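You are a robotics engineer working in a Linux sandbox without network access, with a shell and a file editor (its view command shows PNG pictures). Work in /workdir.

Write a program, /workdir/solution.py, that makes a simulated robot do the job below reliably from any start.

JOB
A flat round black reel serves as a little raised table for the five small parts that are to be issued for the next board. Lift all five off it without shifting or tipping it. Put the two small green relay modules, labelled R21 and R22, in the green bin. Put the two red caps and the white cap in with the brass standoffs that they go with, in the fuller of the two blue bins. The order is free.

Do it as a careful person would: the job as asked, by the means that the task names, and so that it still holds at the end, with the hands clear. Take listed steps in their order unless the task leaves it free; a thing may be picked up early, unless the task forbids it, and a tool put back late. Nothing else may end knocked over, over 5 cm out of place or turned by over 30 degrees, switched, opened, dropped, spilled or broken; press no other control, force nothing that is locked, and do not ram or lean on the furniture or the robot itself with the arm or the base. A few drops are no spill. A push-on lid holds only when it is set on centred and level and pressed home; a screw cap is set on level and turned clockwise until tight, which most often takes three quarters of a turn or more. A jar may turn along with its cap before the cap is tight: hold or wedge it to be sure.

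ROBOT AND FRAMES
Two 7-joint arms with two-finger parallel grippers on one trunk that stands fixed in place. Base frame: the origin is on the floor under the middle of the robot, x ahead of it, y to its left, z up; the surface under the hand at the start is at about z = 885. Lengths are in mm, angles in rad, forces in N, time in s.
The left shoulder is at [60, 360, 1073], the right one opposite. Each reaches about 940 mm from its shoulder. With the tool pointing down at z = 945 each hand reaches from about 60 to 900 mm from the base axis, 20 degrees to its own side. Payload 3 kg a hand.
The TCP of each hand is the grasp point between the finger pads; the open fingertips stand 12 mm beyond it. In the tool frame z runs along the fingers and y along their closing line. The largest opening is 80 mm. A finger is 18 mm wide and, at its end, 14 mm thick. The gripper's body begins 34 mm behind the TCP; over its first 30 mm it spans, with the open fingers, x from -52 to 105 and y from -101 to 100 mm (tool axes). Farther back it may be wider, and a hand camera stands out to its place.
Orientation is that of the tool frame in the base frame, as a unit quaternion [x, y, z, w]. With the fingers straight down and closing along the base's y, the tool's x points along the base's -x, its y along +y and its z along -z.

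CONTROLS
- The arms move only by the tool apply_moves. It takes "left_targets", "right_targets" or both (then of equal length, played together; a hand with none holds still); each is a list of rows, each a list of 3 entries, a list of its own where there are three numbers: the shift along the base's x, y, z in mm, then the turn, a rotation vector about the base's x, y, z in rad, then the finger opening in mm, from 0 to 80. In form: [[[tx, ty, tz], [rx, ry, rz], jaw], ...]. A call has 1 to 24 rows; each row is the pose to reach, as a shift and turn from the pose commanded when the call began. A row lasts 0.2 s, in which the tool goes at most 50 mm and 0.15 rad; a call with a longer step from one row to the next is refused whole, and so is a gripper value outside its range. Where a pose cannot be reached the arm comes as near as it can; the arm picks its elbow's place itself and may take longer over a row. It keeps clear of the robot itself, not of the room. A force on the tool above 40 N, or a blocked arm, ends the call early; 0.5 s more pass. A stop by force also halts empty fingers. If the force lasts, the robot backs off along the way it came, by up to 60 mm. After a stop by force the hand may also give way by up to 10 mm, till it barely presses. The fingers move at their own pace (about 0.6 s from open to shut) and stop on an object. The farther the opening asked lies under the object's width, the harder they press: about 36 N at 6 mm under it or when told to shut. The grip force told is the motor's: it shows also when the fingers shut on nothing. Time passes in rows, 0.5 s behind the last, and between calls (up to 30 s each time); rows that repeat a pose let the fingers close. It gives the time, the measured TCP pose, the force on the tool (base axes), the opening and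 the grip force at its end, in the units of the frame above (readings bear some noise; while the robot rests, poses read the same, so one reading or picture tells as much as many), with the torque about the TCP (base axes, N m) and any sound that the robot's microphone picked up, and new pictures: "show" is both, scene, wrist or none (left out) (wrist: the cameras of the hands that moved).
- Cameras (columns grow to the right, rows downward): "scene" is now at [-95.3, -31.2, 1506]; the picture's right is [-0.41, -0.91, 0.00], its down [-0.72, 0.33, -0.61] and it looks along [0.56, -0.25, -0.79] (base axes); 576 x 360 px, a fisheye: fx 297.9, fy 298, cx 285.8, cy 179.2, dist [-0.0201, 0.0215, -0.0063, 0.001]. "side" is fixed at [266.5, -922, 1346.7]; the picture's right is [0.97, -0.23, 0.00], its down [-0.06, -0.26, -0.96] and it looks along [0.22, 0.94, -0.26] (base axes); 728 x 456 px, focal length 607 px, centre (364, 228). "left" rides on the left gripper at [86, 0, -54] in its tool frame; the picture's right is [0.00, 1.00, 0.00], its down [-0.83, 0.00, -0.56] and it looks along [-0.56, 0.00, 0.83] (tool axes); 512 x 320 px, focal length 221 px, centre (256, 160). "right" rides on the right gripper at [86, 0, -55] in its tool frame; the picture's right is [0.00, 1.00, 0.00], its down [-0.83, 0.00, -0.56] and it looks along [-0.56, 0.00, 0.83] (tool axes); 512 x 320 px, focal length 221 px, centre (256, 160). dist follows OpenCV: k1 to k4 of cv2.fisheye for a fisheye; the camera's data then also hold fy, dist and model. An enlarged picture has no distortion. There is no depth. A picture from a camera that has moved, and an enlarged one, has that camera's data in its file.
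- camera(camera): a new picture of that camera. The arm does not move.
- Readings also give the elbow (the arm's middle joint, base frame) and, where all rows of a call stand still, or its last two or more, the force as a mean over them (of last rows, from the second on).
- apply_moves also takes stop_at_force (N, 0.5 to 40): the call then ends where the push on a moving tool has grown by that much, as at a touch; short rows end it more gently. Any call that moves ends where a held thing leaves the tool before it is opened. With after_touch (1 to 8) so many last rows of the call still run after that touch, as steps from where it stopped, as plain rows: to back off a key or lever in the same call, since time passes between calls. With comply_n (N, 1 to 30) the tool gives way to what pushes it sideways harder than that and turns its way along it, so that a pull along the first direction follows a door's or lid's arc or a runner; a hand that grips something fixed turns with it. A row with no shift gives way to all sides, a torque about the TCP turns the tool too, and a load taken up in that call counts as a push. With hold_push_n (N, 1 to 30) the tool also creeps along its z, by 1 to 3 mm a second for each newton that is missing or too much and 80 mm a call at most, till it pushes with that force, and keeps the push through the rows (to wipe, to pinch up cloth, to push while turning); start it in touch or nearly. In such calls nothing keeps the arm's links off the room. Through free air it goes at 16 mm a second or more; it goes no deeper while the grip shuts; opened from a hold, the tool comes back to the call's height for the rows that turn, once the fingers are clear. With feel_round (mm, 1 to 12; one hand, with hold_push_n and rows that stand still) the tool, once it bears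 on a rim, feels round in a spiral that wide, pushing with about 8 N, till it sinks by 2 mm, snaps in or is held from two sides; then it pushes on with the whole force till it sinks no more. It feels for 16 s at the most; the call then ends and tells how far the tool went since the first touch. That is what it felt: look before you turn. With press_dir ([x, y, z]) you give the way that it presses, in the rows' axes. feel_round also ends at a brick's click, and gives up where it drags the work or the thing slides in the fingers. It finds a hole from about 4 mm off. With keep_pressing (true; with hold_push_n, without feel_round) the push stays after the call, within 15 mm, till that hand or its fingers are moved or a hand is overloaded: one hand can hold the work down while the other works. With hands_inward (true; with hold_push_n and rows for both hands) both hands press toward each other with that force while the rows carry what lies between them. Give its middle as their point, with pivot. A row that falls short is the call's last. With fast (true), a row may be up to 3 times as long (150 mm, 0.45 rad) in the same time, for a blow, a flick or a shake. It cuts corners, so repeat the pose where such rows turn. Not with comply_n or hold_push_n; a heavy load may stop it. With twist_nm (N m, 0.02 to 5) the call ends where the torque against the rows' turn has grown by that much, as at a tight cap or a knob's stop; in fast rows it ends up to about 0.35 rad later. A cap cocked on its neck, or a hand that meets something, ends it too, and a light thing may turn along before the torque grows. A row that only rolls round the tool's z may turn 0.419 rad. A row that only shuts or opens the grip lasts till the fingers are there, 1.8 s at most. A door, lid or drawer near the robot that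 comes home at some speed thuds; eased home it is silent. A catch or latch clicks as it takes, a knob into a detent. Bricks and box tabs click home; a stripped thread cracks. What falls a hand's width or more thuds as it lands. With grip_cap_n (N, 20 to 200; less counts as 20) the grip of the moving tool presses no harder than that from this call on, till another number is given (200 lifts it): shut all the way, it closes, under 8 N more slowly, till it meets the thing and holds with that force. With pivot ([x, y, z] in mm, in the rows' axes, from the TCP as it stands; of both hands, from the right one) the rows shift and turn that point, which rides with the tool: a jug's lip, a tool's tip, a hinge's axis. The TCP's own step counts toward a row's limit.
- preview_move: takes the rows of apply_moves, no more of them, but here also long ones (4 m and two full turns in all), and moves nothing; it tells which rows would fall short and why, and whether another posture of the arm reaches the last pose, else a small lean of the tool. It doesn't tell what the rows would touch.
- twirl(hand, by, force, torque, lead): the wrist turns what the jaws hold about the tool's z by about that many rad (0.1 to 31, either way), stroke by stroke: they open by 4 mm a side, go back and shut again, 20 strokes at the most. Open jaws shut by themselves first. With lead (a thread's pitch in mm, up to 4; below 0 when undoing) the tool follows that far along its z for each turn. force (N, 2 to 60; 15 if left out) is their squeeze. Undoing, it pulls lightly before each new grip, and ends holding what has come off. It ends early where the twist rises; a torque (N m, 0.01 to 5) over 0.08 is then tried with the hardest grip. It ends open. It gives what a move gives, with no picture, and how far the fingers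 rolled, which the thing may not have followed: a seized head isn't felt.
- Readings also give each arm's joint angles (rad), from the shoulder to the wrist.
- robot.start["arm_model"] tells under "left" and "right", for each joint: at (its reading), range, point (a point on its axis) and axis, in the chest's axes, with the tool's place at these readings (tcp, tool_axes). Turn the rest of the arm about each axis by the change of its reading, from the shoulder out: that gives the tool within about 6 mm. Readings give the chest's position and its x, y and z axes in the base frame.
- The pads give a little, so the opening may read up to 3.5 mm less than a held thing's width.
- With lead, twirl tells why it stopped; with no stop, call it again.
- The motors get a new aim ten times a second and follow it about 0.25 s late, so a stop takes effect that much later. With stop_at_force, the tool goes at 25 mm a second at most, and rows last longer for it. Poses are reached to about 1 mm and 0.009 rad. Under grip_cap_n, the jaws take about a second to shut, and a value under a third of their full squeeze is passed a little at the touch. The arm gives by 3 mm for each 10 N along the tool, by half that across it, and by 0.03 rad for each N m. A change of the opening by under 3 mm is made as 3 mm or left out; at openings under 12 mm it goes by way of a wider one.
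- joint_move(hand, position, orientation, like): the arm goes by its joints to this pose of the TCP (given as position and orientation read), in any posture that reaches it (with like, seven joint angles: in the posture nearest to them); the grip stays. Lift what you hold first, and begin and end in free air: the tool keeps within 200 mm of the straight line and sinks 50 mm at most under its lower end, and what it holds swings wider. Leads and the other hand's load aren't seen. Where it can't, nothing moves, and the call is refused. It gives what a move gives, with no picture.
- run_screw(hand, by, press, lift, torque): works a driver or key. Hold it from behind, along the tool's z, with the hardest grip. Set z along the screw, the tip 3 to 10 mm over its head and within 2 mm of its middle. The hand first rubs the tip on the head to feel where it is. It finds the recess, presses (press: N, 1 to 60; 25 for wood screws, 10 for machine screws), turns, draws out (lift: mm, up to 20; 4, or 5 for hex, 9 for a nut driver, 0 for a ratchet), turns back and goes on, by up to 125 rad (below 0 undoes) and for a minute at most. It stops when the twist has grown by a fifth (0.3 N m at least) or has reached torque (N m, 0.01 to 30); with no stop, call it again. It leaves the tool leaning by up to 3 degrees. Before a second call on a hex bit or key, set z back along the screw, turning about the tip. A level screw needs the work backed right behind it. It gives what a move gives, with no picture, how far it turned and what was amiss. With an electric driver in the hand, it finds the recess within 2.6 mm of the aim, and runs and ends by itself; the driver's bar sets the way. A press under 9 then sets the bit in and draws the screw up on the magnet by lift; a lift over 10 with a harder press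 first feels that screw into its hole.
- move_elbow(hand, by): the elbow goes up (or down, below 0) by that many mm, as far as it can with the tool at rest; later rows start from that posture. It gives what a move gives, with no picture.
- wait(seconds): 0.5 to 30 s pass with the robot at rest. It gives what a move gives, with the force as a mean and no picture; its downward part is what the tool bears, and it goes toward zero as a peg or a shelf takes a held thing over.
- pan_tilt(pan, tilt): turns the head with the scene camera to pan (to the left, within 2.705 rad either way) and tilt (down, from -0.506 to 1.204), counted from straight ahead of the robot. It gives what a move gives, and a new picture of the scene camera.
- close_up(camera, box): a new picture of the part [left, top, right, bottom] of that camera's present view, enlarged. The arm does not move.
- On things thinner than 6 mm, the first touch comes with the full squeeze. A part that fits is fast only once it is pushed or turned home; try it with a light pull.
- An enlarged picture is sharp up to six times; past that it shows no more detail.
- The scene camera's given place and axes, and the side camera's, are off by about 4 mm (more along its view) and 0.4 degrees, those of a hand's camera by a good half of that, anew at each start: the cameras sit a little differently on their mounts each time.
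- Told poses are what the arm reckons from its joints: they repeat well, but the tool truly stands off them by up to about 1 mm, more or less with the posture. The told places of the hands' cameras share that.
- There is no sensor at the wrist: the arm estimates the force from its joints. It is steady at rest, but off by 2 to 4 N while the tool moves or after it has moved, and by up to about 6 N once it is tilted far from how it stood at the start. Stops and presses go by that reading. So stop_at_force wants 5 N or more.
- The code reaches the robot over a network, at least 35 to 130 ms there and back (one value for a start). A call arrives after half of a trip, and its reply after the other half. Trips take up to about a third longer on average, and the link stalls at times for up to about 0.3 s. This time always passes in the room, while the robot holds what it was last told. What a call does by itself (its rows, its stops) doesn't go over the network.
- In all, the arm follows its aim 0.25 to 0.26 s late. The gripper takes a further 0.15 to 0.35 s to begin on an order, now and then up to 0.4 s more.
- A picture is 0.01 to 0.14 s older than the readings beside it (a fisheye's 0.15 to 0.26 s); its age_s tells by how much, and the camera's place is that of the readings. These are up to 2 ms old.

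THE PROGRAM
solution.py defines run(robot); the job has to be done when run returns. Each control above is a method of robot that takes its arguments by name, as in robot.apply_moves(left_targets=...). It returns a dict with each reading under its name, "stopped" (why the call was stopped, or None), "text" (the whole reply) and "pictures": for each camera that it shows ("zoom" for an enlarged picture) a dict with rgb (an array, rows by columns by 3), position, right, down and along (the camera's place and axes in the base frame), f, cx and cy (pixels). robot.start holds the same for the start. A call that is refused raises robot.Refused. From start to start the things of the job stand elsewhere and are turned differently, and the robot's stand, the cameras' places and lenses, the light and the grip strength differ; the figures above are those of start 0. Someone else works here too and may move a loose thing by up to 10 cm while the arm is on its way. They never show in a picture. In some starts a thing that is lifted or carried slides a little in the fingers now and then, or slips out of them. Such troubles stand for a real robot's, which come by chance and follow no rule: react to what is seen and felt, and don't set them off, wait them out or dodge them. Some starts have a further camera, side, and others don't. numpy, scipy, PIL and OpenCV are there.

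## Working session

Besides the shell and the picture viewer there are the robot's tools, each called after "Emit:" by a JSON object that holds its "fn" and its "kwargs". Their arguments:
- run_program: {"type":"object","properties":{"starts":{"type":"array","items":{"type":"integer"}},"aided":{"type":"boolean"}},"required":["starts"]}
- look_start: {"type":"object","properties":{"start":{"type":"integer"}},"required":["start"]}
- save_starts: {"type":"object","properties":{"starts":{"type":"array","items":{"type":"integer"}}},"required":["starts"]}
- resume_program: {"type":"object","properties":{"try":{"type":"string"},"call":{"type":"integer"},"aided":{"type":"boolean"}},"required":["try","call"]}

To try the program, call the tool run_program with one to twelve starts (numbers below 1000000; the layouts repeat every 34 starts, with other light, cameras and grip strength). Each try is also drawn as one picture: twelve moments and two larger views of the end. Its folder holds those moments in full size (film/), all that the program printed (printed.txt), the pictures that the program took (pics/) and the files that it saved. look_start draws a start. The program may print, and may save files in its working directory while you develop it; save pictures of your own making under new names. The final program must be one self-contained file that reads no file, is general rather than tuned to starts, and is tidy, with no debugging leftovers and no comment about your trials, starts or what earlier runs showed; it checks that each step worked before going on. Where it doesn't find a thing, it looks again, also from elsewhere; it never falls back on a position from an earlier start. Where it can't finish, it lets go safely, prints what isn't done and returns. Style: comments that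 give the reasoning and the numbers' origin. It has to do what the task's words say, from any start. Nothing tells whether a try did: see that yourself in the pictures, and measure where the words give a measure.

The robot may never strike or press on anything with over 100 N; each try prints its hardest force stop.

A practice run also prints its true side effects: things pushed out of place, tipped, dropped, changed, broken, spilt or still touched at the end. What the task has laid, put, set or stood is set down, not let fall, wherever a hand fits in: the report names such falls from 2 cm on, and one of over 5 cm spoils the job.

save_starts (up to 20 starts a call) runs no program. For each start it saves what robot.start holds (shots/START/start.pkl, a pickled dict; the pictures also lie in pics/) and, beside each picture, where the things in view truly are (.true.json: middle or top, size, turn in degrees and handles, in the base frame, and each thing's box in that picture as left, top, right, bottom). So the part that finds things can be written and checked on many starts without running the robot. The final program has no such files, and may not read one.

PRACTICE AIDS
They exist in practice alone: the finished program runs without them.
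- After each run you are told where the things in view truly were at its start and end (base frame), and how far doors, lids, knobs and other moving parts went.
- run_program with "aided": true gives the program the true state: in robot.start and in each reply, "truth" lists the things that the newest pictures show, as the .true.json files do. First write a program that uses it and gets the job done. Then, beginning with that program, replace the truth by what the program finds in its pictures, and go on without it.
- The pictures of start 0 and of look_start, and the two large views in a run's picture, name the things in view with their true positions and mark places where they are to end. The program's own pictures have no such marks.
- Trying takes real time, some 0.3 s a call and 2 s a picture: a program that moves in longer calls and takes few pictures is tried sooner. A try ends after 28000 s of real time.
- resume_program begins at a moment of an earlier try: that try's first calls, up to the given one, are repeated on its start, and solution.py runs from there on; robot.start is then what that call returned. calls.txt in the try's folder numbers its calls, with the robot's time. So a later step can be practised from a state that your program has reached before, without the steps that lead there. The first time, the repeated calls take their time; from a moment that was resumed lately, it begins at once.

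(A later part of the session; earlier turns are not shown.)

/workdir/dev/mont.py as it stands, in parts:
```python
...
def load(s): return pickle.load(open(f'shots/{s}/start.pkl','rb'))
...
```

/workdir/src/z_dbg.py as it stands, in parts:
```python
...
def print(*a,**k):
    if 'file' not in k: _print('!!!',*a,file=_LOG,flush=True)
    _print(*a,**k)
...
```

```bash
cd /workdir && cat src/d_arm.py src/f_job.py
```

```text
# ---------------------------------------------------------------- arms

DOWN = np.diag([-1.0, 1.0, -1.0])           # tool axes with the fingers down and the camera toward the robot
HAND_EYE = np.array([85.6, 0.0, -55.2])     # the hand camera in tool axes, from the task
FINGERTIP = 12.0


def pointing(place, yaw, lean=0.0):
    """A tool pose with the fingers down. Leaning lifts the camera's side."""
    return frame(place, turned(yaw * UP) @ turned([0, lean, 0]) @ DOWN)


def finger_solids(opening):
    """Tip and root of each finger in tool axes; the root is cranked outward, 26 mm in all."""
    solids = []
    for side in (-1, 1):
        def slab(z, inner, outer):
            return box((-10, 10), side * (opening / 2 + np.array([inner, outer])), (z,))
        solids += [np.vstack([slab(FINGERTIP, 0, 14), slab(-6, 0, 14)]),
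                   np.vstack([slab(-6, 0, 14), slab(-21, 12, 26), slab(-34, 12, 26)])]
    return solids


class Arm:
    def __init__(self, robot, side):
        self.robot, self.side = robot, side
        self.shoulder = SHOULDER[side]
        self.eye_shifts = []
        self.read(robot.start)
        self.home = self.joints
        self.aim, self.jaw = self.pose, 80.0
        self.yaw = self.unwound(self.pose)[3]
        if side in robot.start['pictures']:
            self.calibrate(robot.start['pictures'][side])

    def read(self, reply):
        self.pose = frame(reply[self.side + '_position'],
                          Rotation.from_quat(reply[self.side + '_orientation']).as_matrix())
        self.opening = reply[self.side + '_grip_width']
        self.joints = list(reply[self.side + '_joint angles'])

    def is_wound(self):
        """Joints 1 and 3 can wind up against each other on long moves, which costs reach."""
        return max(abs(self.joints[0]), abs(self.joints[2])) > 1.3

    def unwind(self, pose):
        """Goes to a pose by the joints, into the posture of the start; tells if it could."""
        try:
            self.read(self.robot.joint_move(hand=self.side, position=pose[:3, 3].tolist(), like=self.home,
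                                            orientation=Rotation.from_matrix(pose[:3, :3]).as_quat().tolist()))
        except self.robot.Refused:
            return False
        self.aim, self.yaw = self.pose, self.unwound(self.pose)[3]
        return True

    def bearing(self, pose):
        return np.arctan2(*(pose[:2, 3] - self.shoulder)[::-1])

    def middle_yaw(self, pose):
        """The yaw at which the last wrist joint is mid-range; it turns 2.9 rad either way."""
        return self.bearing(pose) + (0.95 if self.side == 'right' else -0.95)

    def unwound(self, pose, near=None):
        """A pose as x, y, z, yaw and a level tilt vector; the yaw lies within pi of `near`."""
        axis = np.cross(-UP, pose[:3, 2])
        tilt = axis / max(np.linalg.norm(axis), 1e-9) * np.arccos(np.clip(-pose[2, 2], -1, 1))
        near = self.middle_yaw(pose) if near is None else near
        yaw = heading(turned(-tilt) @ pose[:3, :3] @ DOWN)
        return np.array([*pose[:3, 3], near + (yaw - near + np.pi) % (2 * np.pi) - np.pi, *tilt[:2]])

    def strain(self, pose):
        """0 for an easy pose, about 1 at the limits of the reach or of the wrist's turn.

        The wrist lies 207 mm behind the TCP and 88 mm aside, at most 719 mm from the shoulder.
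        """
        behind = pose[:3, 3] - 207 * pose[:3, 2] - [*self.shoulder, 1073]
        along = behind @ pose[:3, 2]
        stretch = np.hypot(np.linalg.norm(behind - along * pose[:3, 2]) - 88, along)
        twist = abs(self.unwound(pose)[3] - self.middle_yaw(pose))
        return max(0, (stretch - 690) / 25, (290 - stretch) / 70, (twist - 2.5) / 0.8)

    def base(self):
        """Rows count from the commanded pose. The measured one, when near it, also takes out the sag."""
        return self.pose if np.linalg.norm(self.pose[:3, 3] - self.aim[:3, 3]) < 4 else self.aim

    def path(self, poses, step, turn):
        """Unwound poses along straight legs. Small corrections never spin the wrist the long way round."""
        states = [self.unwound(self.base(), self.yaw)]
        for pose in poses:
            start = states[-1]
            goal = self.unwound(pose, start[3])
            if np.linalg.norm(goal[:2] - start[:2]) > 40 or abs(goal[3] - start[3]) > 0.3:
                goal = self.unwound(pose)
            way = goal - start
            count = max(np.linalg.norm(way[:3]) / step, (abs(way[3]) + np.linalg.norm(way[4:])) / turn, 1)
            states += list(np.linspace(start, goal, int(np.ceil(count)) + 1)[1:])
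        return states[1:]

    def rows(self, states):
        """Each turn runs on from the last one, also past pi, since the robot blends one into the next."""
        base, rows, last = self.base(), [], np.zeros(3)
        for state in states:
            axes = turned([*state[4:], 0]) @ turned(state[3] * UP) @ DOWN
            short = Rotation.from_matrix(axes @ base[:3, :3].T).as_rotvec()
            long = short * (1 - 2 * np.pi / max(np.linalg.norm(short), 1e-9))
            last = long if np.linalg.norm(long - last) < np.linalg.norm(short - last) else short
            rows.append([(state[:3] - base[:3, 3]).tolist(), last.tolist(), self.jaw])
        return rows

    def can_follow(self, poses):
        try:
            reply = self.robot.preview_move(**{self.side + '_targets': self.rows(self.path(poses, 600, 1.2))})
        except self.robot.Refused:
            return False
        return 'fall short' not in reply['text']

    def follow(self, poses, step=42.0, **options):
        """Goes through the poses and tells why it was stopped, or None."""
        states = self.path(poses, step, 0.12)
        states.append(states[-1])                   # a still row lets the hand settle for a picture
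        for first in range(0, len(states), 22):
            part = states[first:first + 22]
            rows = self.rows(part)
            reply = self.robot.apply_moves(**{self.side + '_targets': rows}, **options)
            self.read(reply)
            if reply['stopped']:
                self.aim = self.pose
                misses = [np.abs(self.unwound(self.pose, state[3]) - state) for state in part]
                self.yaw = part[np.argmin(np.dot(misses, [1, 1, 1, 100, 100, 100]))][3]      # where it got to
                return reply['stopped']
            self.aim = frame(self.aim[:3, 3] + rows[-1][0], turned(rows[-1][1]) @ self.aim[:3, :3])
            self.yaw = part[-1][3]
        return None

    def grip(self, jaw):
        self.jaw = float(jaw)
        still = [[0.0] * 3, [0.0] * 3, self.jaw]
        self.read(self.robot.apply_moves(**{self.side + '_targets': [still] * 2}))
        return self.opening

    def calibrate(self, picture):
        if len(self.eye_shifts) < 3 and self.opening > 75:
            shift = finger_shift(picture, self.pose, self.opening)
            self.eye_shifts += [] if shift is None else [shift]

    def view(self, covers=()):
        picture = self.robot.camera(camera=self.side)['pictures'][self.side]
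        self.calibrate(picture)
        shift = self.pose[:3, :3] @ np.median(self.eye_shifts or [np.zeros(3)], axis=0)
        fingers = [carry(self.pose, solid) for solid in finger_solids(self.opening)]
        return View(picture, shift, [*fingers, *covers])


def vantage(point, yaw, slant, distance, lowest, bulky):
    """A tool pose whose camera sees the point along a line that slants so far from the vertical.

    The camera's axis is 0.59 off the fingers'. The point is put 0.19 above that axis, clear of the
    fingers, or 0.36 to be clear of something bulky in them.
    """
    sight = 0.23 if bulky else 0.4
    pose = pointing(point, yaw, sight + slant) @ frame(-HAND_EYE)
    away = pose[:3, :3] @ [np.sin(sight), 0.0, -np.cos(sight)]
    return frame(away * max(distance, (lowest - pose[2, 3]) / away[2])) @ pose


# ---------------------------------------------------------------- the job

WANTED = {'module': 2, 'red cap': 2, 'white cap': 1}        # modules first: that frees room round the caps
BIN_OF = {'module': 'green bin', 'red cap': 'blue bin', 'white cap': 'blue bin'}
CRUISE = BENCH + REEL_HEIGHT + 75       # the fingertips then pass 39 mm over the tallest part on the reel
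SWING = 60                              # how much lower a module's long end can hang when it turns in the pads
TOUCH = 6                               # N; the force reading wanders by up to 4 N in motion
PATIENCE = 8                            # so many steps may go wrong before the job is given up


class Job:
    def __init__(self, robot):
        self.robot = robot
        self.arms = [Arm(robot, 'right'), Arm(robot, 'left')]
        self.arm = self.arms[0]         # the arm at work; the other one stays parked
        self.held = None                # (part, grip) while something is in the fingers
        self.fixtures = {}              # reel, green bin, (fuller) blue bin and spare bin
        self.heap_view = None           # the last view into the blue bin
        self.contents = {kind: [] for kind in WANTED}       # what was put or seen in the bins
        self.lifted = dict.fromkeys(WANTED, 0)
        self.counted = dict.fromkeys(WANTED, 0)             # the most that one look has shown in its bin
        self.slips = []                 # places where a part left the fingers, not yet searched
        self.blocked = []               # tool poses at which a grip or a set-down went wrong

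    # ------------------------------------------------------------ moving

    def holds_module(self):
        return bool(self.held) and self.held[0].kind == 'module'

    def move(self, poses, step=42.0, **options):
        """Moves the arm at work and tells if it touched. Any stop that wasn't asked for is trouble."""
        stopped = self.arm.follow(poses, step, **options)
        if self.held and self.arm.opening < 5:
            kind, self.held = self.held[0].kind, None
            self.slips.append(self.arm.pose[:3, 3])
            raise Trouble(f'the {kind} slipped out of the fingers')
        if stopped and 'stop_at_force' not in options:
            raise Trouble(f'the arm was stopped: {stopped}')
        if not stopped and np.linalg.norm(self.arm.pose[:3, 3] - poses[-1][:3, 3]) > 6:
            raise Trouble('the arm fell short of its aim')
        return bool(stopped)

    def aloft(self, pose):
        """The pose at cruising height: straight above, or back along the fingers where that is too far."""
        rise = max(0.0, CRUISE + SWING / 2 * self.holds_module() - pose[2, 3])
        if self.arm.strain(raised(pose, rise)) < 0.5:
            return raised(pose, rise)
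        return pose @ frame([0, 0, rise / pose[2, 2]])

    def route(self, pose):
        return [self.aloft(self.arm.pose), self.aloft(pose), pose]

    def park(self):
        """Takes the arm at work up and out to its side, and unwinds it there."""
        arm = self.arm
        x, y = arm.shoulder
        rest = pointing([x + 280, 1.8 * y, 1250], 0)
        arm.jaw = 80.0
        if arm.can_follow(self.route(rest)):
            self.move(self.route(rest))
        else:                                       # higher first: a move by the joints may sink by 50 mm
            arm.follow([self.aloft(arm.pose), self.aloft(arm.pose) @ frame([0, 0, -90])])
        if (arm.is_wound() or apart(arm.pose, rest) > 20) and not arm.unwind(rest):
            raise Trouble('the arm could not be parked')

    def in_turn(self, options, change, limit):
        """Yields the best (merit, arm, ...) options with that arm put to work; changing arms costs merit."""
        for _ in range(min(limit, len(options))):
            options.sort(key=lambda option: option[0] - change * (option[1] is not self.arm))
            if not self.held and (options[-1][1] is not self.arm or self.arm.is_wound()):
                self.park()
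                self.arm = options[-1][1]
            yield options.pop()

    # ------------------------------------------------------------ looking

    def view(self, hiding=()):
        """A picture from the hand at work. What it holds, and the things given, hide what is behind them."""
        hiding = [*hiding, self.held_part()] if self.held else hiding
        return self.arm.view([solid for thing in hiding for solid in thing.solids])

    def look(self, point, slants, distance, hiding=(), turn=0.0):
        """Views of a point from above, one for each slant, with the hand turned by about `turn`.

        For a far point the views slant more, looking outward. None come back if none can be reached.
        """
        options = []
        for arm, way, more in itertools.product([self.arm] if self.held else self.arms,
                                                np.arange(12) * np.pi / 6, (0, 0.2, 0.4, 0.6)):
            poses = [vantage(point, arm.yaw + turn + way, slant + more, distance, CRUISE, self.holds_module())
                     for slant in slants]
            strain = max(map(arm.strain, poses))
            turning = abs(abs(arm.unwound(poses[0])[3] - arm.yaw) - turn)
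            if strain < 1.2:
                options.append((-5 * strain - turning - 10 * more, arm, poses))
        for _, arm, poses in self.in_turn(options, 6, 12):
            if arm.can_follow(self.route(poses[0]) + poses[1:]):
                if not self.held:
                    arm.jaw = 80.0
                views = []
                for pose in poses:
                    self.move(self.route(pose))
                    views.append(self.view(hiding))
                return views
        return []

    def head_views(self):
        """Wide views from the head: ahead first, then to either side."""
        for pan, tilt in ((0.0, 0.8), (0.45, 0.9), (-0.45, 0.9)):
            self.robot.pan_tilt(pan=pan, tilt=tilt)
            yield View(self.robot.camera(camera='scene')['pictures']['scene'])

    def inspect(self, kind, near, turn):
        """Finds the reel or a bin near a place with the hand camera, and notes it; tells if it did."""
        point = np.array([*near[:2], BENCH + sum(FIXTURES[kind][2:])])
        if kind == 'reel':
            views = self.look(point, (0.3, -0.4), 230, turn=turn)
        else:
            views = self.look(point, (0,), 320 if kind == 'blue bin' else 290, [self.fixtures['reel']], turn)
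        found = views and find_fixtures(views, kind, near, 160)
        if kind == 'blue bin' and found:
            if len(found) < 2:                      # the fuller one can only be told by seeing both
                return False
            found = sorted(found[:2], key=lambda container: -brass_share(views[0], container))
            self.fixtures['spare bin'], self.heap_view = found[1], views[0]
        if found:
            self.fixtures[kind] = found[0]
        return bool(found)

    def locate(self, kind, views):
        """Takes hints from wide views until the hand camera bears one out, from one side or another."""
< truncated lines 299-320 >
... (kind != 'reel'), turn)
            seen = fit(views, thing, 10)
            if seen.support > 0.5:
                self.fixtures[kind] = seen
                return views
            self.relocate(kind)
        raise Trouble(f'the {kind} can no longer be made out')

    def is_ruled_out(self, part):
        """What the fingers have missed three times was only a look-alike."""
        return sum(np.linalg.norm(tool[:3, 3] - part.middle) < 22 for tool in self.blocked) >= 3

    def parts_on_reel(self):
        """From above, the reel's white label can pass for the white cap, or hide it.

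        So only a clear cap counts there. For a part that is missing, slanted views from four sides
        show what stands up from the reel. Labels and glare on a module's board never count.
        """
        def find(views, kind, least):
            modules = [part for part in parts if part.kind == 'module']
            return [part for part in find_parts(views, kind, middle, REEL_RADIUS, least=least)
                    if np.linalg.norm((part.middle - middle)[:2]) < REEL_RADIUS and not self.is_ruled_out(part)
                    and not any(is_on_board(part, module) for module in modules)]

        above, slanted, parts = self.overview('reel'), [], []
        middle = self.fixtures['reel'].place
        for kind, count in WANTED.items():
            found = find(above, kind, 0.7 if kind == 'white cap' else 0.5)
            if len(found) + self.counted[kind] < count:
                slanted = slanted or [view for turn in (0.0, 1.5)
                                      for view in self.look(middle, (-0.75, 0.5), 200, turn=turn)]
                found = max(found, slanted and find(slanted, kind, 0.5), key=len)
            parts += found[:count]
        return parts

    def parts_in_bin(self, views, name, kind):
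        container = self.fixtures[name]
        floor = container.place + {'green bin': BIN_FLOOR, 'spare bin': BIN_FLOOR + 3, 'blue bin': 15}[name] * UP
        return [part for part in find_parts(views, kind, floor, 80, container.model[0][0])
                if is_inside(part, container)]

    def count_contents(self, name, turn=0.0):
        """Looks into a bin and counts its parts. One that is hidden by another is still there.

        A module that was set down on its back is green on green; it was felt until it lay there.
        """
        views = self.overview(name, turn)
        for kind in WANTED:
            if BIN_OF[kind] == name:
                felt = [part for part in self.contents[kind] if kind == 'module' and part.pose[2, 2] < -0.5]
                seen = (felt + self.parts_in_bin(views, name, kind))[:min(self.lifted[kind], WANTED[kind])]
                self.counted[kind] = max(self.counted[kind], len(seen))
                if len(seen) >= len(self.contents[kind]):
                    self.contents[kind] = seen
        if name == 'blue bin':
            self.heap_view = views[0]

    def missing(self, loose=()):
        """The kinds of which a part was seen neither in its bin nor among the loose ones."""
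        return [kind for kind, count in WANTED.items()
                if self.counted[kind] + sum(part.kind == kind for part in loose) < count]

    def strays_near(self, place, kinds):
        """Parts of these kinds on the bench round a place, or there in a bin that isn't theirs."""
        floor = np.array([*place[:2], BENCH])
        views = self.look(floor, (0.2, -0.3), 220, [self.fixtures['reel']])
        bins = [name for name in self.fixtures if name != 'reel']
        strays = []
        for kind in kinds if views else ():
            # The reel and the bins have the parts' colours; what lies in a bin is sought on its own floor.
            found = [part for part in find_parts(views, kind, floor, 130, 'bench')
                     if not any(is_inside(part, self.fixtures[name]) for name in bins)]
            for name in bins:
                if name != BIN_OF[kind] and np.linalg.norm((self.fixtures[name].place - floor)[:2]) < 130:
                    found += self.parts_in_bin(views, name, kind)
            strays += [part for part in found if not self.is_ruled_out(part)][:1]
        return strays

    def search(self, loose):
        """Adds the missing parts to the loose ones, as far as they can be found.

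        It looks into their bins, then where they slipped, along the ways to their bins, and round the reel.
        """
        for name, turn in itertools.product(('green bin', 'blue bin'), (0.0, 1.5)):
            if any(BIN_OF[kind] == name and self.lifted[kind] for kind in self.missing(loose)):
                self.count_contents(name, turn)
        kinds, reel = self.missing(loose), self.fixtures['reel'].place
        ways = [place for kind in kinds for place in np.linspace(self.fixtures[BIN_OF[kind]].place, reel, 5)[:-1]]
        places, self.slips = [*self.slips, *ways, *(reel + drum(150, (0,), corners=6))], []
        for i, place in enumerate(places if kinds else ()):
            if all(np.linalg.norm((place - earlier)[:2]) > 50 for earlier in places[:i]):
                strays = self.strays_near(place, kinds)
                if strays:
                    return strays + loose
        return loose

    # ------------------------------------------------------------ planning

    def obstacles(self, others=()):
        return columns([*self.fixtures.values(), *itertools.chain(*self.contents.values()), *others])

    def doubt(self, tool):
        """How much speaks against a tool pose for being like one at which the hand was blocked."""
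        return sum(8 * max(0, abs(tool[:3, 1] @ other[:3, 1]) - 0.5)
                   for other in self.blocked if apart(tool, other) < 15)

    def spots(self, arms, kind, grip):
        """Where these arms can set such a part down, as (merit, arm, tool pose), the best first."""
        container, obstacles, rated = self.fixtures[BIN_OF[kind]], self.obstacles(), []
        if kind == 'module':
            spots = list(module_spots(container, grip, obstacles, self.fixtures['reel'], not self.contents[kind]))
        for arm in arms:
            if kind != 'module':
                spots = cap_spots(arm, container, grip, obstacles, self.heap_view)
            rated += sorted([(merit - 4 * strain - self.doubt(tool), arm, tool) for merit, tool in spots
                             for strain in [max(arm.strain(tool), arm.strain(raised(tool, 55)))] if strain < 1.2],
                            key=by_merit)[:4]
        return sorted(rated, key=by_merit)

    def plan(self, part, others):
        """The grip that leaves most room at both ends of the way; its arm is put to work."""
        ground = (Hull(drum(300, (0,), *part.middle[:2], corners=4)[:, :2]), part.foot)
        obstacles, roomy = [*self.obstacles(others), ground], []
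        for grip in grips(part):
            tool = part.pose @ grip.pose
            if tool[2, 2] < -0.65:                  # the fingers point down, within 50 degrees
                hand = np.vstack([hand_points(grip.wide) - back * UP for back in (0, 16, 32)])
                room = clearance(carry(tool, hand), obstacles)
                if room > 2:
                    roomy.append((room - grip.cost - self.doubt(tool), grip, tool))
        options, spots = [], None
        for ease, grip, tool in sorted(roomy, key=by_merit)[:14 if part.kind == 'module' else None]:
            if spots is None or part.kind == 'module':      # a cap is round, so its grip doesn't matter there
                spots = self.spots(self.arms, part.kind, grip)
            for arm in self.arms:
                strain = max(arm.strain(tool), arm.strain(raised(tool, 60)))
                for merit, _, goal in [spot for spot in spots if spot[1] is arm and strain < 1.2][:2]:
                    turning = abs(arm.unwound(goal)[3] - arm.unwound(tool)[3])
                    options.append((ease + merit - 4 * strain - 0.3 * turning, arm, grip, goal))
        for _, arm, grip, goal in self.in_turn(options, 1.5, 20):
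            tool, above = part.pose @ grip.pose, raised(goal, 55)
            if arm.can_follow([*self.route(tool), self.aloft(tool), self.aloft(above), above, goal]):
                return grip
        return None

    # ------------------------------------------------------------ handling

    def pick(self, part, grip):
        """Comes in along the fingers with a look on the way and one at the end, grips and lifts."""
        arm, least = self.arm, 0.45 * part.support          # from close by, the fingers hide much of it
        arm.jaw = grip.wide
        self.move(self.route(raised(part.pose @ grip.pose @ frame([0, 0, -32]), 28)))
        for back in (32, 0):
            tool = part.pose @ grip.pose
            if self.move([tool @ frame([0, 0, -back])], 5, stop_at_force=TOUCH):
                self.blocked.append(tool)
                raise Trouble(f'the hand touched something beside the {part.kind}')
            seen = fit([self.view()], part, 6)
            if seen.support < least or apart(seen.pose, part.pose) > (7 if back else 4.5):
                self.blocked.append(tool)
                raise Trouble(f'the {part.kind} is not where it was')
            if back:                                # a cap's turn means nothing, and the grip keeps its own
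                part = seen if part.kind == 'module' else part.at(frame(seen.middle - part.middle) @ part.pose)
        if not -4.5 < arm.grip(0) - grip.width < 4:         # the pads give by up to 3.5 mm
            arm.grip(grip.wide)
            self.blocked.append(tool)
            raise Trouble(f'the fingers did not shut on the {part.kind}')
        self.held = part, grip
        self.lifted[part.kind] += 1
        self.move([raised(tool, 20)], 8)

    def held_part(self):
        """The part in the fingers, where it is if it has not slid."""
        part, grip = self.held
        return part.at(self.arm.pose @ np.linalg.inv(grip.pose))

    def set_down(self):
        """Takes a last look from just over the bin, goes down to a touch and lets go."""
        arm, (part, grip) = self.arm, self.held
        name, hover = BIN_OF[part.kind], SWING + 10 if self.holds_module() else 55
        # A part that has slid in the fingers, or meets the heap, touches early. Even the low front
        # rim would stop it higher than this, 29.5 mm over the floor.
        highest = 27
        for _ in range(4):
            container = self.fixtures[name]
            goal = next((tool for _, _, tool in self.spots([arm], part.kind, grip)
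                         if arm.can_follow([*self.route(raised(tool, hover)), tool])), None)
            if goal is None:
                break
            self.move(self.route(raised(goal, hover)), 32)
            seen = fit([self.view([self.fixtures['reel']])], container, 4, NUDGE)
            if seen.support < 0.4:
                self.relocate(name)
                continue
            goal, floor = seen.pose @ np.linalg.inv(container.pose) @ goal, container.place[2] + BIN_FLOOR
            self.move([raised(goal, hover - 5)])
            self.move([goal], 4, stop_at_force=TOUCH)
            if self.holds_module() and arm.pose[2, 3] > goal[2, 3] + 14:
                self.lay_flat(goal)
            if self.held_part().foot < floor + highest or arm.pose[2, 3] < goal[2, 3] + 5:
                self.contents[part.kind].append(part.at(goal @ np.linalg.inv(grip.pose)))
                self.let_go()
                return
            if self.holds_module():                 # stopped so high again, it stands on its end, not on a rim
                highest = SWING
            self.blocked.append(goal)
            self.move([raised(goal, hover)], 20)
        raise Trouble(f'no way was found to set the {part.kind} down in the {name}')

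    def lay_flat(self, goal):
        """A module that has swung in the pads meets the floor early, with its long end.

        That end is put where it belongs, and the hand goes down in an arc round it, firmly enough
        to turn the module back. The parabola is within 5 mm of the arc of the relay's upper corner.
        """
        way = np.cross(goal[:3, 1], UP)
        way *= np.sign(way @ (self.held_part().middle - self.arm.pose[:3, 3]))
        arc = [frame(rise * UP + rise ** 2 / 90 * way) @ goal
               for rise in np.linspace(self.arm.pose[2, 3] - goal[2, 3], 0, 8)]
        self.move([raised(self.arm.pose, 6), raised(arc[0], 6)], 10)
        self.move(arc, 4, stop_at_force=15)

    def let_go(self):
        grip, self.held = self.held[1], None
        self.arm.grip(grip.loose)
        self.move([raised(self.arm.pose, 15)], 8)
        self.move([raised(self.arm.pose, 40)], 20)

    def back_off(self):
        """After trouble: what is still held goes back to where it lay, and the hand rises clear."""
        if self.held:
            part, grip = self.held
            tool = raised(part.pose @ grip.pose, 3)         # it may have slid, and must not press on the reel
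            self.move(self.route(raised(tool, 20)), 32)
            self.move([tool], 3, stop_at_force=TOUCH)
            self.let_go()
        if self.arm.pose[2, 3] < CRUISE - 45:
            self.move([raised(self.arm.pose, 45)], 20)

    def transfer(self, parts):
        """Takes the first of these parts that can be gripped to its bin, and looks whether it is there."""
        for part in parts:
            grip = self.plan(part, [other for other in parts if other is not part])
            if grip:
                self.pick(part, grip)
                self.set_down()
                self.count_contents(BIN_OF[part.kind])
                return
        raise Trouble('no part can be gripped as they lie')

    def work(self):
        for self.arm in reversed(self.arms):
            self.park()
            self.view()                             # a second picture of the fingers, for the camera's place
        first = [next(self.head_views())]
        for kind in FIXTURES:
            self.locate(kind, itertools.chain(first, self.head_views()))
        for _ in range(sum(WANTED.values()) + 1 + PATIENCE):
            try:
                self.back_off()
                loose = self.parts_on_reel()
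                if self.missing(loose) and (self.slips or not loose):
                    loose = self.search(loose)
                if not loose:
                    return
                self.transfer(loose)
            except Trouble as trouble:
                print(f'Trying again: {trouble}.')


def run(robot):
    job = Job(robot)
    for step in (job.work, job.back_off, job.park):
        try:
            step()
        except (Trouble, robot.Refused) as trouble:
            print(f'Giving up: {trouble}.')
    for kind in job.missing():
        print(f'Not done: {job.counted[kind]} of {WANTED[kind]} {kind}(s) seen in the {BIN_OF[kind]}.')
    if not job.missing():
        print('Done: all five parts were seen in their bins.')
```

```bash
cd /workdir && sed -n 128,160p src/f_job.py; cat src/z_dbg.py; ls runs/027_start129; python3 - <<'E'
import pickle
r=pickle.load(open('runs/027_start129/replies.pkl','rb'))
print(type(r),len(r))
for i,x in enumerate(r):
    try:
        if isinstance(x,dict): d=x
        else: d=[y for y in x if isinstance(y,dict) and 'text' in y][0]
    except Exception as e:
        print(i,x if not isinstance(x,tuple) else [type(y) for y in x]); continue
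    if 'right_joint angles' in d and i>len(r)-70:
        print(i,d['right_position'],d['right_joint angles'],d['text'][:150].replace('\n',' '))
E
```

```text
        if found:
            self.fixtures[kind] = found[0]
        return bool(found)

    def locate(self, kind, views):
        """Takes hints from wide views until the hand camera bears one out, from one side or another."""
        for view in views:
            hints = [thing.place for thing in find_fixtures([view], kind, [550, 0], 550)[:2]]
            if kind == 'blue bin' and len(hints) == 2 and np.linalg.norm(hints[0] - hints[1]) < 200:
                hints = [np.mean(hints, 0)]
            if any(self.inspect(kind, hint, turn) for hint in hints for turn in (0.0, 1.0)):
                return
            if not self.held:
                self.park()
        raise Trouble(f'the {kind} was not found')

    def relocate(self, kind):
        """A thing that is not where it was has been moved by 10 cm at most."""
        known = [self.fixtures[name].place for name in (kind, 'spare bin')[:1 + (kind == 'blue bin')]]
        if not any(self.inspect(kind, np.mean(known, 0), turn) for turn in (0.0, 1.0)):
            self.locate(kind, self.head_views())

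    def overview(self, kind, turn=0.0):
        """Views of the reel or a bin, whose pose is brought up to date. The far bin allows only one."""
        for _ in range(2):
            thing = self.fixtures[kind]
            views = self.look(thing.place + FIXTURES[kind][2] * UP, (0,) if kind == 'blue bin' else (0.1, -0.35),
                              200, [self.fixtures['reel']] * (kind != 'reel'), turn)
            seen = fit(views, thing, 10)
            if seen.support > 0.5:
                self.fixtures[kind] = seen
                return views
            self.relocate(kind)


# ======== development shim (not part of the final program) ========
import pickle as _pk, time as _tm, sys as _sys
_NAMES={'relay module':'mod','red dust cap':'red','white dust cap':'wht','green pass bin':'gbin','main standoff bin':'bbin','spare standoff bin':'sbin','component reel':'reel','flux cleaner pot':'pot'}
class _Spy:
    def __init__(s,robot):
        s._r=robot; s.start=robot.start; s.Refused=robot.Refused; s._n=0; s._seen={}; s.truth=robot.start.get('truth',[])
        s._f=open('replies.pkl','wb'); _pk.dump(('start',{},dict(robot.start)),s._f)
    def __getattr__(s,name):
        def call(**kw):
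            s._n+=1
            if name=='apply_moves' and _DROP[0] is not None:
                key='left_targets' if 'left_targets' in kw else 'right_targets'; rows=kw[key]
                if _DROP[0]<len(rows):
                    k=_DROP[0]; _DROP[0]=None; _say('DROP at row',k,'of',len(rows))
                    kw={**kw,key:rows[:k]+[[a,b,45.0] for a,b,_ in (rows+rows[-1:]*3)[k:k+3]][:24-k]}
                    kw.pop('stop_at_force',None)
                    s._r.apply_moves(**kw)
                    kw={key:[[[0,0,0],[0,0,0],0.0]]*3}
                    r=dict(s._r.apply_moves(**kw)); r['stopped']='the held thing left the tool (induced)'
                    _pk.dump((name,kw,r),s._f); return r
                _DROP[0]-=len(rows)
            try: r=getattr(s._r,name)(**kw)
            except s.Refused as e:
                _say('REFUSED',name,str(e)[:200]); _pk.dump((name,kw,None),s._f); raise
            _pk.dump((name,kw,dict(r)),s._f); s._f.flush()
            s.truth=r.get('truth',s.truth)
            cur={(_NAMES[t['name']],*map(int,t['centre']),int(t['yaw']),int(t['tilt'])) for t in s.truth if t['name'] in _NAMES and 'centre' in t}
            new=sorted(c for c in cur if c not in s._seen); s._seen.update({c:1 for c in cur})
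            if name in('apply_moves','joint_move'):
                h=kw.get('hand') or ('left' if 'left_targets' in kw else 'right')
                _say(f"#{s._n} {r['clock']:.0f}s {h[0]} {np.round(r[h+'_position']).astype(int).tolist()} w={r[h+'_grip_width']}",*(['JOINT',r[h+'_joint angles']] if name=='joint_move' else []),(r['stopped'] or '')[:110],*new)
            elif name=='preview_move':
                if 'fall short' in r['text']: _say(f'#{s._n} preview',r['text'][:260].replace('\n',' '))
            else: _say(f'#{s._n}',name,*new)
            return r
        return call
_LOG=None; _DROP=[None]
def _say(*a):
    print(*a,file=_LOG,flush=True)
def _fmt(x):
    if isinstance(x,Thing): return f'<{x.kind} {np.round(carry(x.pose,[0,0,{'module':11.85,'red cap':9,'white cap':9}.get(x.kind,0)]),1).tolist()} y{np.degrees(heading(x.pose)):.0f} t{np.degrees(np.arccos(np.clip(x.pose[2,2],-1,1))):.0f} s{x.support:.2f}>'
    if isinstance(x,Grip): return f'<grip w{x.width} {np.round(x.pose[:3,3],1).tolist()} c{x.cost:.1f} y{np.degrees(heading(x.pose@frame([0,0,0],DOWN))):.0f}>'
    if isinstance(x,(list,tuple)): return '['+' '.join(map(_fmt,x))+']'
    if isinstance(x,np.ndarray): return str(np.round(x[:3,3] if x.shape==(4,4) else x).tolist())
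    if isinstance(x,(View,Arm,Job)): return getattr(x,'side','.')
    return f'{x:.2f}' if isinstance(x,float) else str(x)
def _trace(owner,name,only=None):
    f=owner[name] if isinstance(owner,dict) else getattr(owner,name)
    def g(*a,**k):
        caller=_sys._getframe(1).f_code.co_name; t=_tm.time()
        r=f(*a,**k)
        if name=='spots': r=list(r)
        if only is None or caller in only: _say('   ',name,_fmt([x for x in a if isinstance(x,str)]),'->',_fmt(r[:2] if name=='spots' else r),f'({_tm.time()-t:.1f}s)' if _tm.time()-t>3 and name=='plan' else '')
        return r
    if isinstance(owner,dict): owner[name]=g
    else: setattr(owner,name,g)
_trace(globals(),'fit',('pick','set_down','overview'))
for _n in ('find_fixtures','find_parts'): _trace(globals(),_n)
_trace(Job,'strays_near')
_trace(Job,'plan'); _trace(Job,'spots',('set_down',))
_run=run; _print=print
def print(*a,**k):
    if 'file' not in k: _print('!!!',*a,file=_LOG,flush=True)
    _print(*a,**k)
def run(robot):
    global _LOG
    _LOG=open('log.txt','w'); _run(_Spy(robot))
calls.txt
film
film.png
log.txt
pics
printed.txt
replies.pkl
solution.py
<class 'tuple'> 3
0 start
2 [486.4, -234.1, 1263.5] [0.098, -0.349, 0.152, 1.943, 0.052, 1.546, 0.239] clock: 0.0 left_position: [656.1, 238.3, 1241.9] left_orientation: [0.0, 1.0, 0.0, 0.0] left_force: [0.0, 0.0, 0.0] left_wrist_torque: [0.0, 0.0, 0.0]
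```

```bash
cd /workdir && cat src/a_geom.py src/e_plan.py
```

```text
"""Clears five small parts off a reel: relay modules to the green bin, caps to the fuller blue bin.

Every thing has a small model of coloured convex solids, whose outline is fitted to the colour
edges in the pictures. The reel tips under a push that the arm cannot feel, so each grip and each
set-down is chosen by its computed clearance, and checked in a last picture from close by.
Lengths are in mm and angles in rad; a pose is a 4 x 4 matrix in the base frame.
"""
import itertools

import cv2
import numpy as np
from scipy.spatial.transform import Rotation

BENCH = 885.0                   # height of the bench, from the task
UP = np.array([0.0, 0.0, 1.0])
SHOULDER = {'left': np.array([60.0, 360.0]), 'right': np.array([60.0, -360.0])}


class Trouble(Exception):
    """A step did not work out; the caller looks again or gives up."""


def by_merit(option):
    """Sorts tuples that begin with their merit, the best first."""
    return -option[0]


# ---------------------------------------------------------------- geometry

def turned(rotvec):
    return Rotation.from_rotvec(rotvec).as_matrix()


def frame(place, axes=np.eye(3)):
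    pose = np.eye(4)
    pose[:3, :3], pose[:3, 3] = axes, place
    return pose


def level(x, y, z, yaw=0.0):
    return frame([x, y, z], turned(yaw * UP))


def carry(pose, points):
    return np.asarray(points, float) @ pose[:3, :3].T + pose[:3, 3]


def raised(pose, by):
    return frame(by * UP) @ pose


def heading(pose):
    return np.arctan2(pose[1, 0], pose[0, 0])


def apart(a, b):
    """Level distance between two poses."""
    return np.linalg.norm(a[:2, 3] - b[:2, 3])


def box(xs, ys, zs):
    return np.array(list(itertools.product(xs, ys, zs)), float)


def drum(radius, zs, x=0.0, y=0.0, corners=16):
    angles = np.arange(corners) * 2 * np.pi / corners
    return np.array([[x + radius * np.cos(a), y + radius * np.sin(a), z] for a in angles for z in zs])


# ---------------------------------------------------------------- models
# Sizes were triangulated from enlarged hand camera pictures. Each origin is the middle of the
# thing's foot, but the reel's is the middle of its top. Solids are listed from the bottom up.

REEL_RADIUS, REEL_HEIGHT = 89.0, 80.0
REEL = [('dark', drum(REEL_RADIUS, (-13, 0), corners=40))]

RELAY = np.array([14.0, 3.1, 17.6])                          # middle of the relay's top
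MODULE = [('green', box((-40, 40), (-26, 26), (0, 1.6))),               # board
          ('white', box((17.5, 37.6), (-20, -9), (1.6,))),              # its label
          ('blue', box((4.6, 23.5), (-4.5, 10.7), (1.6, 17.6))),        # relay
          ('white', box((6, 22), (-0.7, 7.3), (17.6,))),                # its label
          (None, drum(4.3, (1.6, 16), -26, 10.4, 8)),                   # capacitor
          ('green', box((-27.5, -7.7), (-23.7, -10), (1.6, 23.7)))]     # terminal block
ON_EDGE, UPSIDE_DOWN = turned([np.pi / 2, 0, 0]), turned([np.pi, 0, 0])     # how a fallen part may lie


def cap_model(colour):
    return [(colour, drum(9, (0, 12))), (colour, drum(5, (12, 18)))]


def bin_model(colour):
    """A bin's x runs from its low front to its high back, whose rim has a flange."""
    body = np.vstack([box((-80,), (-48, 48), (0, 32.5)), box((-21.5,), (-48, 48), (44,)),
                      box((75,), (-48, 48), (0, 44))])
    return [(colour, body), (colour, box((-21.5, 83), (-52.7, 52.7), (41.5, 44)))]


MODELS = {'reel': REEL, 'module': MODULE, 'red cap': cap_model('red'), 'white cap': cap_model('white'),
          'green bin': bin_model('green'), 'blue bin': bin_model('blue')}


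# ---------------------------------------------------------------- clearances

ROOMY = 7.0                     # a clearance beyond this is no better; places are known to about 1.5
BIN_FLOOR, BIN_RIM = 3.0, 44.0
BIN_FRONT, BIN_BACK, BIN_SIDE = -77.0, 72.5, 46.5           # the inner faces of a bin's walls
BIN_WALLS = [box((BIN_BACK, 83), (-53, 53), (BIN_RIM,)), box((-80, BIN_FRONT), (-49, 49), (32.5,)),
             *(box((-45, 83), (side * BIN_SIDE, side * 53), (BIN_RIM,)) for side in (-1, 1)),
             *(box((-80, -45), (side * BIN_SIDE, side * 49), (39.5,)) for side in (-1, 1))]
MODULE_BULK = box(np.linspace(-40, 40, 17), np.linspace(-26, 26, 11), (0, 23.7))
# The hand behind its fingers: the long body, the round wrist flange and the camera's bracket.
HAND = np.vstack([box((-19, -6, 6, 19), np.linspace(-101, 101, 26), (-34,)),
                  box((-32, 32), np.linspace(-101, 101, 26), (-43, -65, -90)),
                  box(np.linspace(-32, 32, 9), (-101, 101), (-43, -65, -90)),
                  drum(52, np.arange(-45, -130, -12), corners=48), drum(42, (-45,), corners=32),
                  box(np.linspace(33, 105, 10), np.linspace(-25, 25, 7), (-34, -64))])


def hand_points(opening):
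    """Points on the hand's surface in tool axes, 4 to 8 mm apart."""
    fingers = [box(np.linspace(-9, 9, 5), side * (opening / 2 + np.linspace(crank, 14 + crank, 4)), (z,))
               for side in (-1, 1) for z in np.arange(FINGERTIP, -34, -3)
               for crank in [np.interp(-z, (6, 21), (0, 12))]]
    return np.vstack([*fingers, HAND])


def columns(things):
    """What the hand must keep off, as (outline from above, top): it comes and goes vertically."""
    solids = []
    for thing in things:
        if thing.kind == 'reel':                    # 5 mm wider than it is, since a graze would tip it
            solids.append(carry(thing.pose, drum(REEL_RADIUS + 5, (0,), corners=32)))
        elif thing.kind.endswith('bin'):
            solids += [carry(thing.pose, wall) for wall in BIN_WALLS]
        else:
            solids += [solid for solid in thing.solids if len(solid) > 4]     # all but the flat labels
    return [(Hull(solid[:, :2]), solid[:, 2].max()) for solid in solids]


def clearance(points, obstacles):
    """The least gap between each set of points and the columns. Heights are known better and count double."""
    x, y, z = np.ascontiguousarray(points.reshape(-1, 3).T)
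    gaps = np.full(len(x), ROOMY)
    for hull, top in obstacles:
        (left, near), (right, far) = hull.corners.min(0) - ROOMY, hull.corners.max(0) + ROOMY
        at = np.flatnonzero((z < top + ROOMY / 2) & (x > left) & (x < right) & (y > near) & (y < far))
        gaps[at] = np.minimum(gaps[at], np.maximum(hull.outside(np.c_[x[at], y[at]]), 2 * (z[at] - top)))
    return gaps.reshape(points.shape[:-1]).min(-1)


def is_inside(part, container):
    x, y, z = carry(np.linalg.inv(container.pose), part.middle)
    return BIN_FRONT < x < BIN_BACK and abs(y) < BIN_SIDE and z < BIN_RIM + 3


def is_on_board(part, module):
    return np.all(np.abs(carry(np.linalg.inv(module.pose), part.middle)[:2]) < [43, 29])


class Grip:
    """A way to hold a part: the tool's pose in the part's frame, the width there, and its drawback.

    The stance is the part's pose on a level floor, as it will be set down.
    """

    def __init__(self, pose, width, cost, stance=np.eye(4)):
        self.pose, self.width, self.cost, self.stance = pose, width, cost, stance
        self.wide, self.loose = width + 12, width + 6       # openings to come in and to let go


def grips(part):
    """Yields the ways to hold a part. Large leans reach what has fallen beside the reel."""
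    def height(lean):                               # the fingertips stay 3 mm over the board or the ground
        return 3 + FINGERTIP * np.cos(lean) + 9 * abs(np.sin(lean))

    leans = (0, 0.25, -0.25, 0.5, 0.75)
    if part.kind != 'module':
        for yaw, lean in itertools.product(np.arange(24) * np.pi / 12, leans):
            tool = pointing([*part.middle[:2], part.foot + 0.5 + height(lean)], yaw, lean)
            yield Grip(np.linalg.inv(part.pose) @ tool, 18.0, 6 * abs(lean))
        return
    # By the relay: the 1.6 mm board can't be pinched without touching the reel. Closing along
    # the board's length, the fingers move 2 mm aside to pass the terminal block.
    for quarter, lean in itertools.product(range(4), leans):
        along = quarter % 2
        tool = pointing([RELAY[0], RELAY[1] + 2 * along, 1.6 + height(lean)], quarter * np.pi / 2, lean)
        yield Grip(tool, (15.2, 18.9)[along], 0.7 * along + 6 * abs(lean))
    # Fallen on its back it is taken across the board, and on its edge by relay and board together.
    on_back, on_edge = frame([0, 0, 23.7], UPSIDE_DOWN), frame([0, 12, 26], ON_EDGE)
    for yaw, lean in itertools.product((0, np.pi), leans):
        tool = pointing([RELAY[0], 12 - RELAY[2] / 2, 35], yaw, lean)
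        yield Grip(np.linalg.inv(on_edge) @ tool, RELAY[2], 6 * abs(lean), on_edge)
        for x, roll in itertools.product((-20, 0, 20), (-0.2, 0, 0.2)):
            tool = frame([x, 0, 26.7], turned([roll, 0, 0])) @ pointing([0, 0, 0], yaw, lean)
            yield Grip(np.linalg.inv(on_back) @ tool, 52.0, 6 * abs(lean) + 0.05 * abs(x), on_back)


def module_spots(container, grip, obstacles, reel, first):
    """Yields (merit, tool pose) for setting a module down: the best at each end of the bin, for each turn.

    Two modules fit side by side across the bin. The first leaves 68 mm free, at the end away from
    the reel if it can, where the hand has most room. Where the hand can't go all the way down, it
    may let go a little higher; 28 mm is on top of the other module.
    """
    body = carry(grip.stance, np.vstack([MODULE_BULK, carry(grip.pose, hand_points(grip.loose))]))
    body = body[body[:, 2] < REEL_HEIGHT + 30]                  # nothing stands higher
    for quarter in range(4):
        length, sideways = ((40, (-10, 0, 10)), (26, (-3, 0, 3)))[quarter % 2]
        places = box(np.arange(BIN_FRONT + length + 4, BIN_BACK - length - 3, 4), sideways, (0, 6, 12, 28))
        spot = container.pose @ level(0, 0, BIN_FLOOR, quarter * np.pi / 2)
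        shifts = places @ container.pose[:3, :3].T
        room = clearance(carry(spot, body) + shifts[:, None], obstacles)
        merit = room - 0.4 * places[:, 2]
        if first:
            free = np.maximum(places[:, 0] - BIN_FRONT, BIN_BACK - places[:, 0]) - length
            outward = container.place - reel.place
            merit -= 0.5 * np.maximum(68 - free, 0) + 0.03 * shifts[:, :2] @ outward[:2] / np.hypot(*outward[:2])
        for end in (places[:, 0] < 0, places[:, 0] >= 0):
            best = np.argmax(np.where(end & (room > 3), merit, -np.inf))
            if end[best] and room[best] > 3:
                yield merit[best], frame(shifts[best]) @ spot @ grip.stance @ grip.pose


def cap_spots(arm, container, grip, obstacles, view):
    """Yields (merit, tool pose) for setting a cap down in a bin, as deep as the hand can go.

    The bin is far, so the hand leans outward as little as will reach. The heap of standoffs, about
    25 mm high where it is dense, ends the way down early; best is a low stop with no drop left.
    """
    hand = np.vstack([hand_points(grip.loose), drum(9, (15.5, 0), corners=8)])
    under_cap, under_fingers = box((-6, 0, 6), (-6, 0, 6), (0,)), box((-8, 0, 8), np.linspace(-26, 26, 9), (0,))
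    lifts = np.arange(0, 31, 3)
    for x, y, swing in itertools.product(np.arange(-55, 56, 10), np.arange(-24, 25, 12), (-0.35, 0, 0.35)):
        spot = container.pose @ level(x, y, BIN_FLOOR + 16)
        yaw = arm.bearing(spot) + np.pi + swing
        for lean in np.arange(0, 0.8, 0.05):
            tool = pointing(spot[:3, 3], yaw, lean)
            if arm.strain(raised(tool, 55)) < 0.5:
                break
        else:
            continue
        free = clearance(carry(tool, hand) + lifts[:, None, None] * UP, obstacles) > 5
        if free.any():
            lift, flat = lifts[free.argmax()], level(*spot[:3, 3], yaw)
            bed, heap = (np.minimum(40 * view.colour_at('brass', carry(flat, patch)).mean(), 25)
                         for patch in (under_cap, under_fingers))
            stop = max(lift, bed, heap)
            yield ROOMY - 0.1 * stop - 0.3 * (stop - bed) - abs(swing), raised(tool, lift)
```

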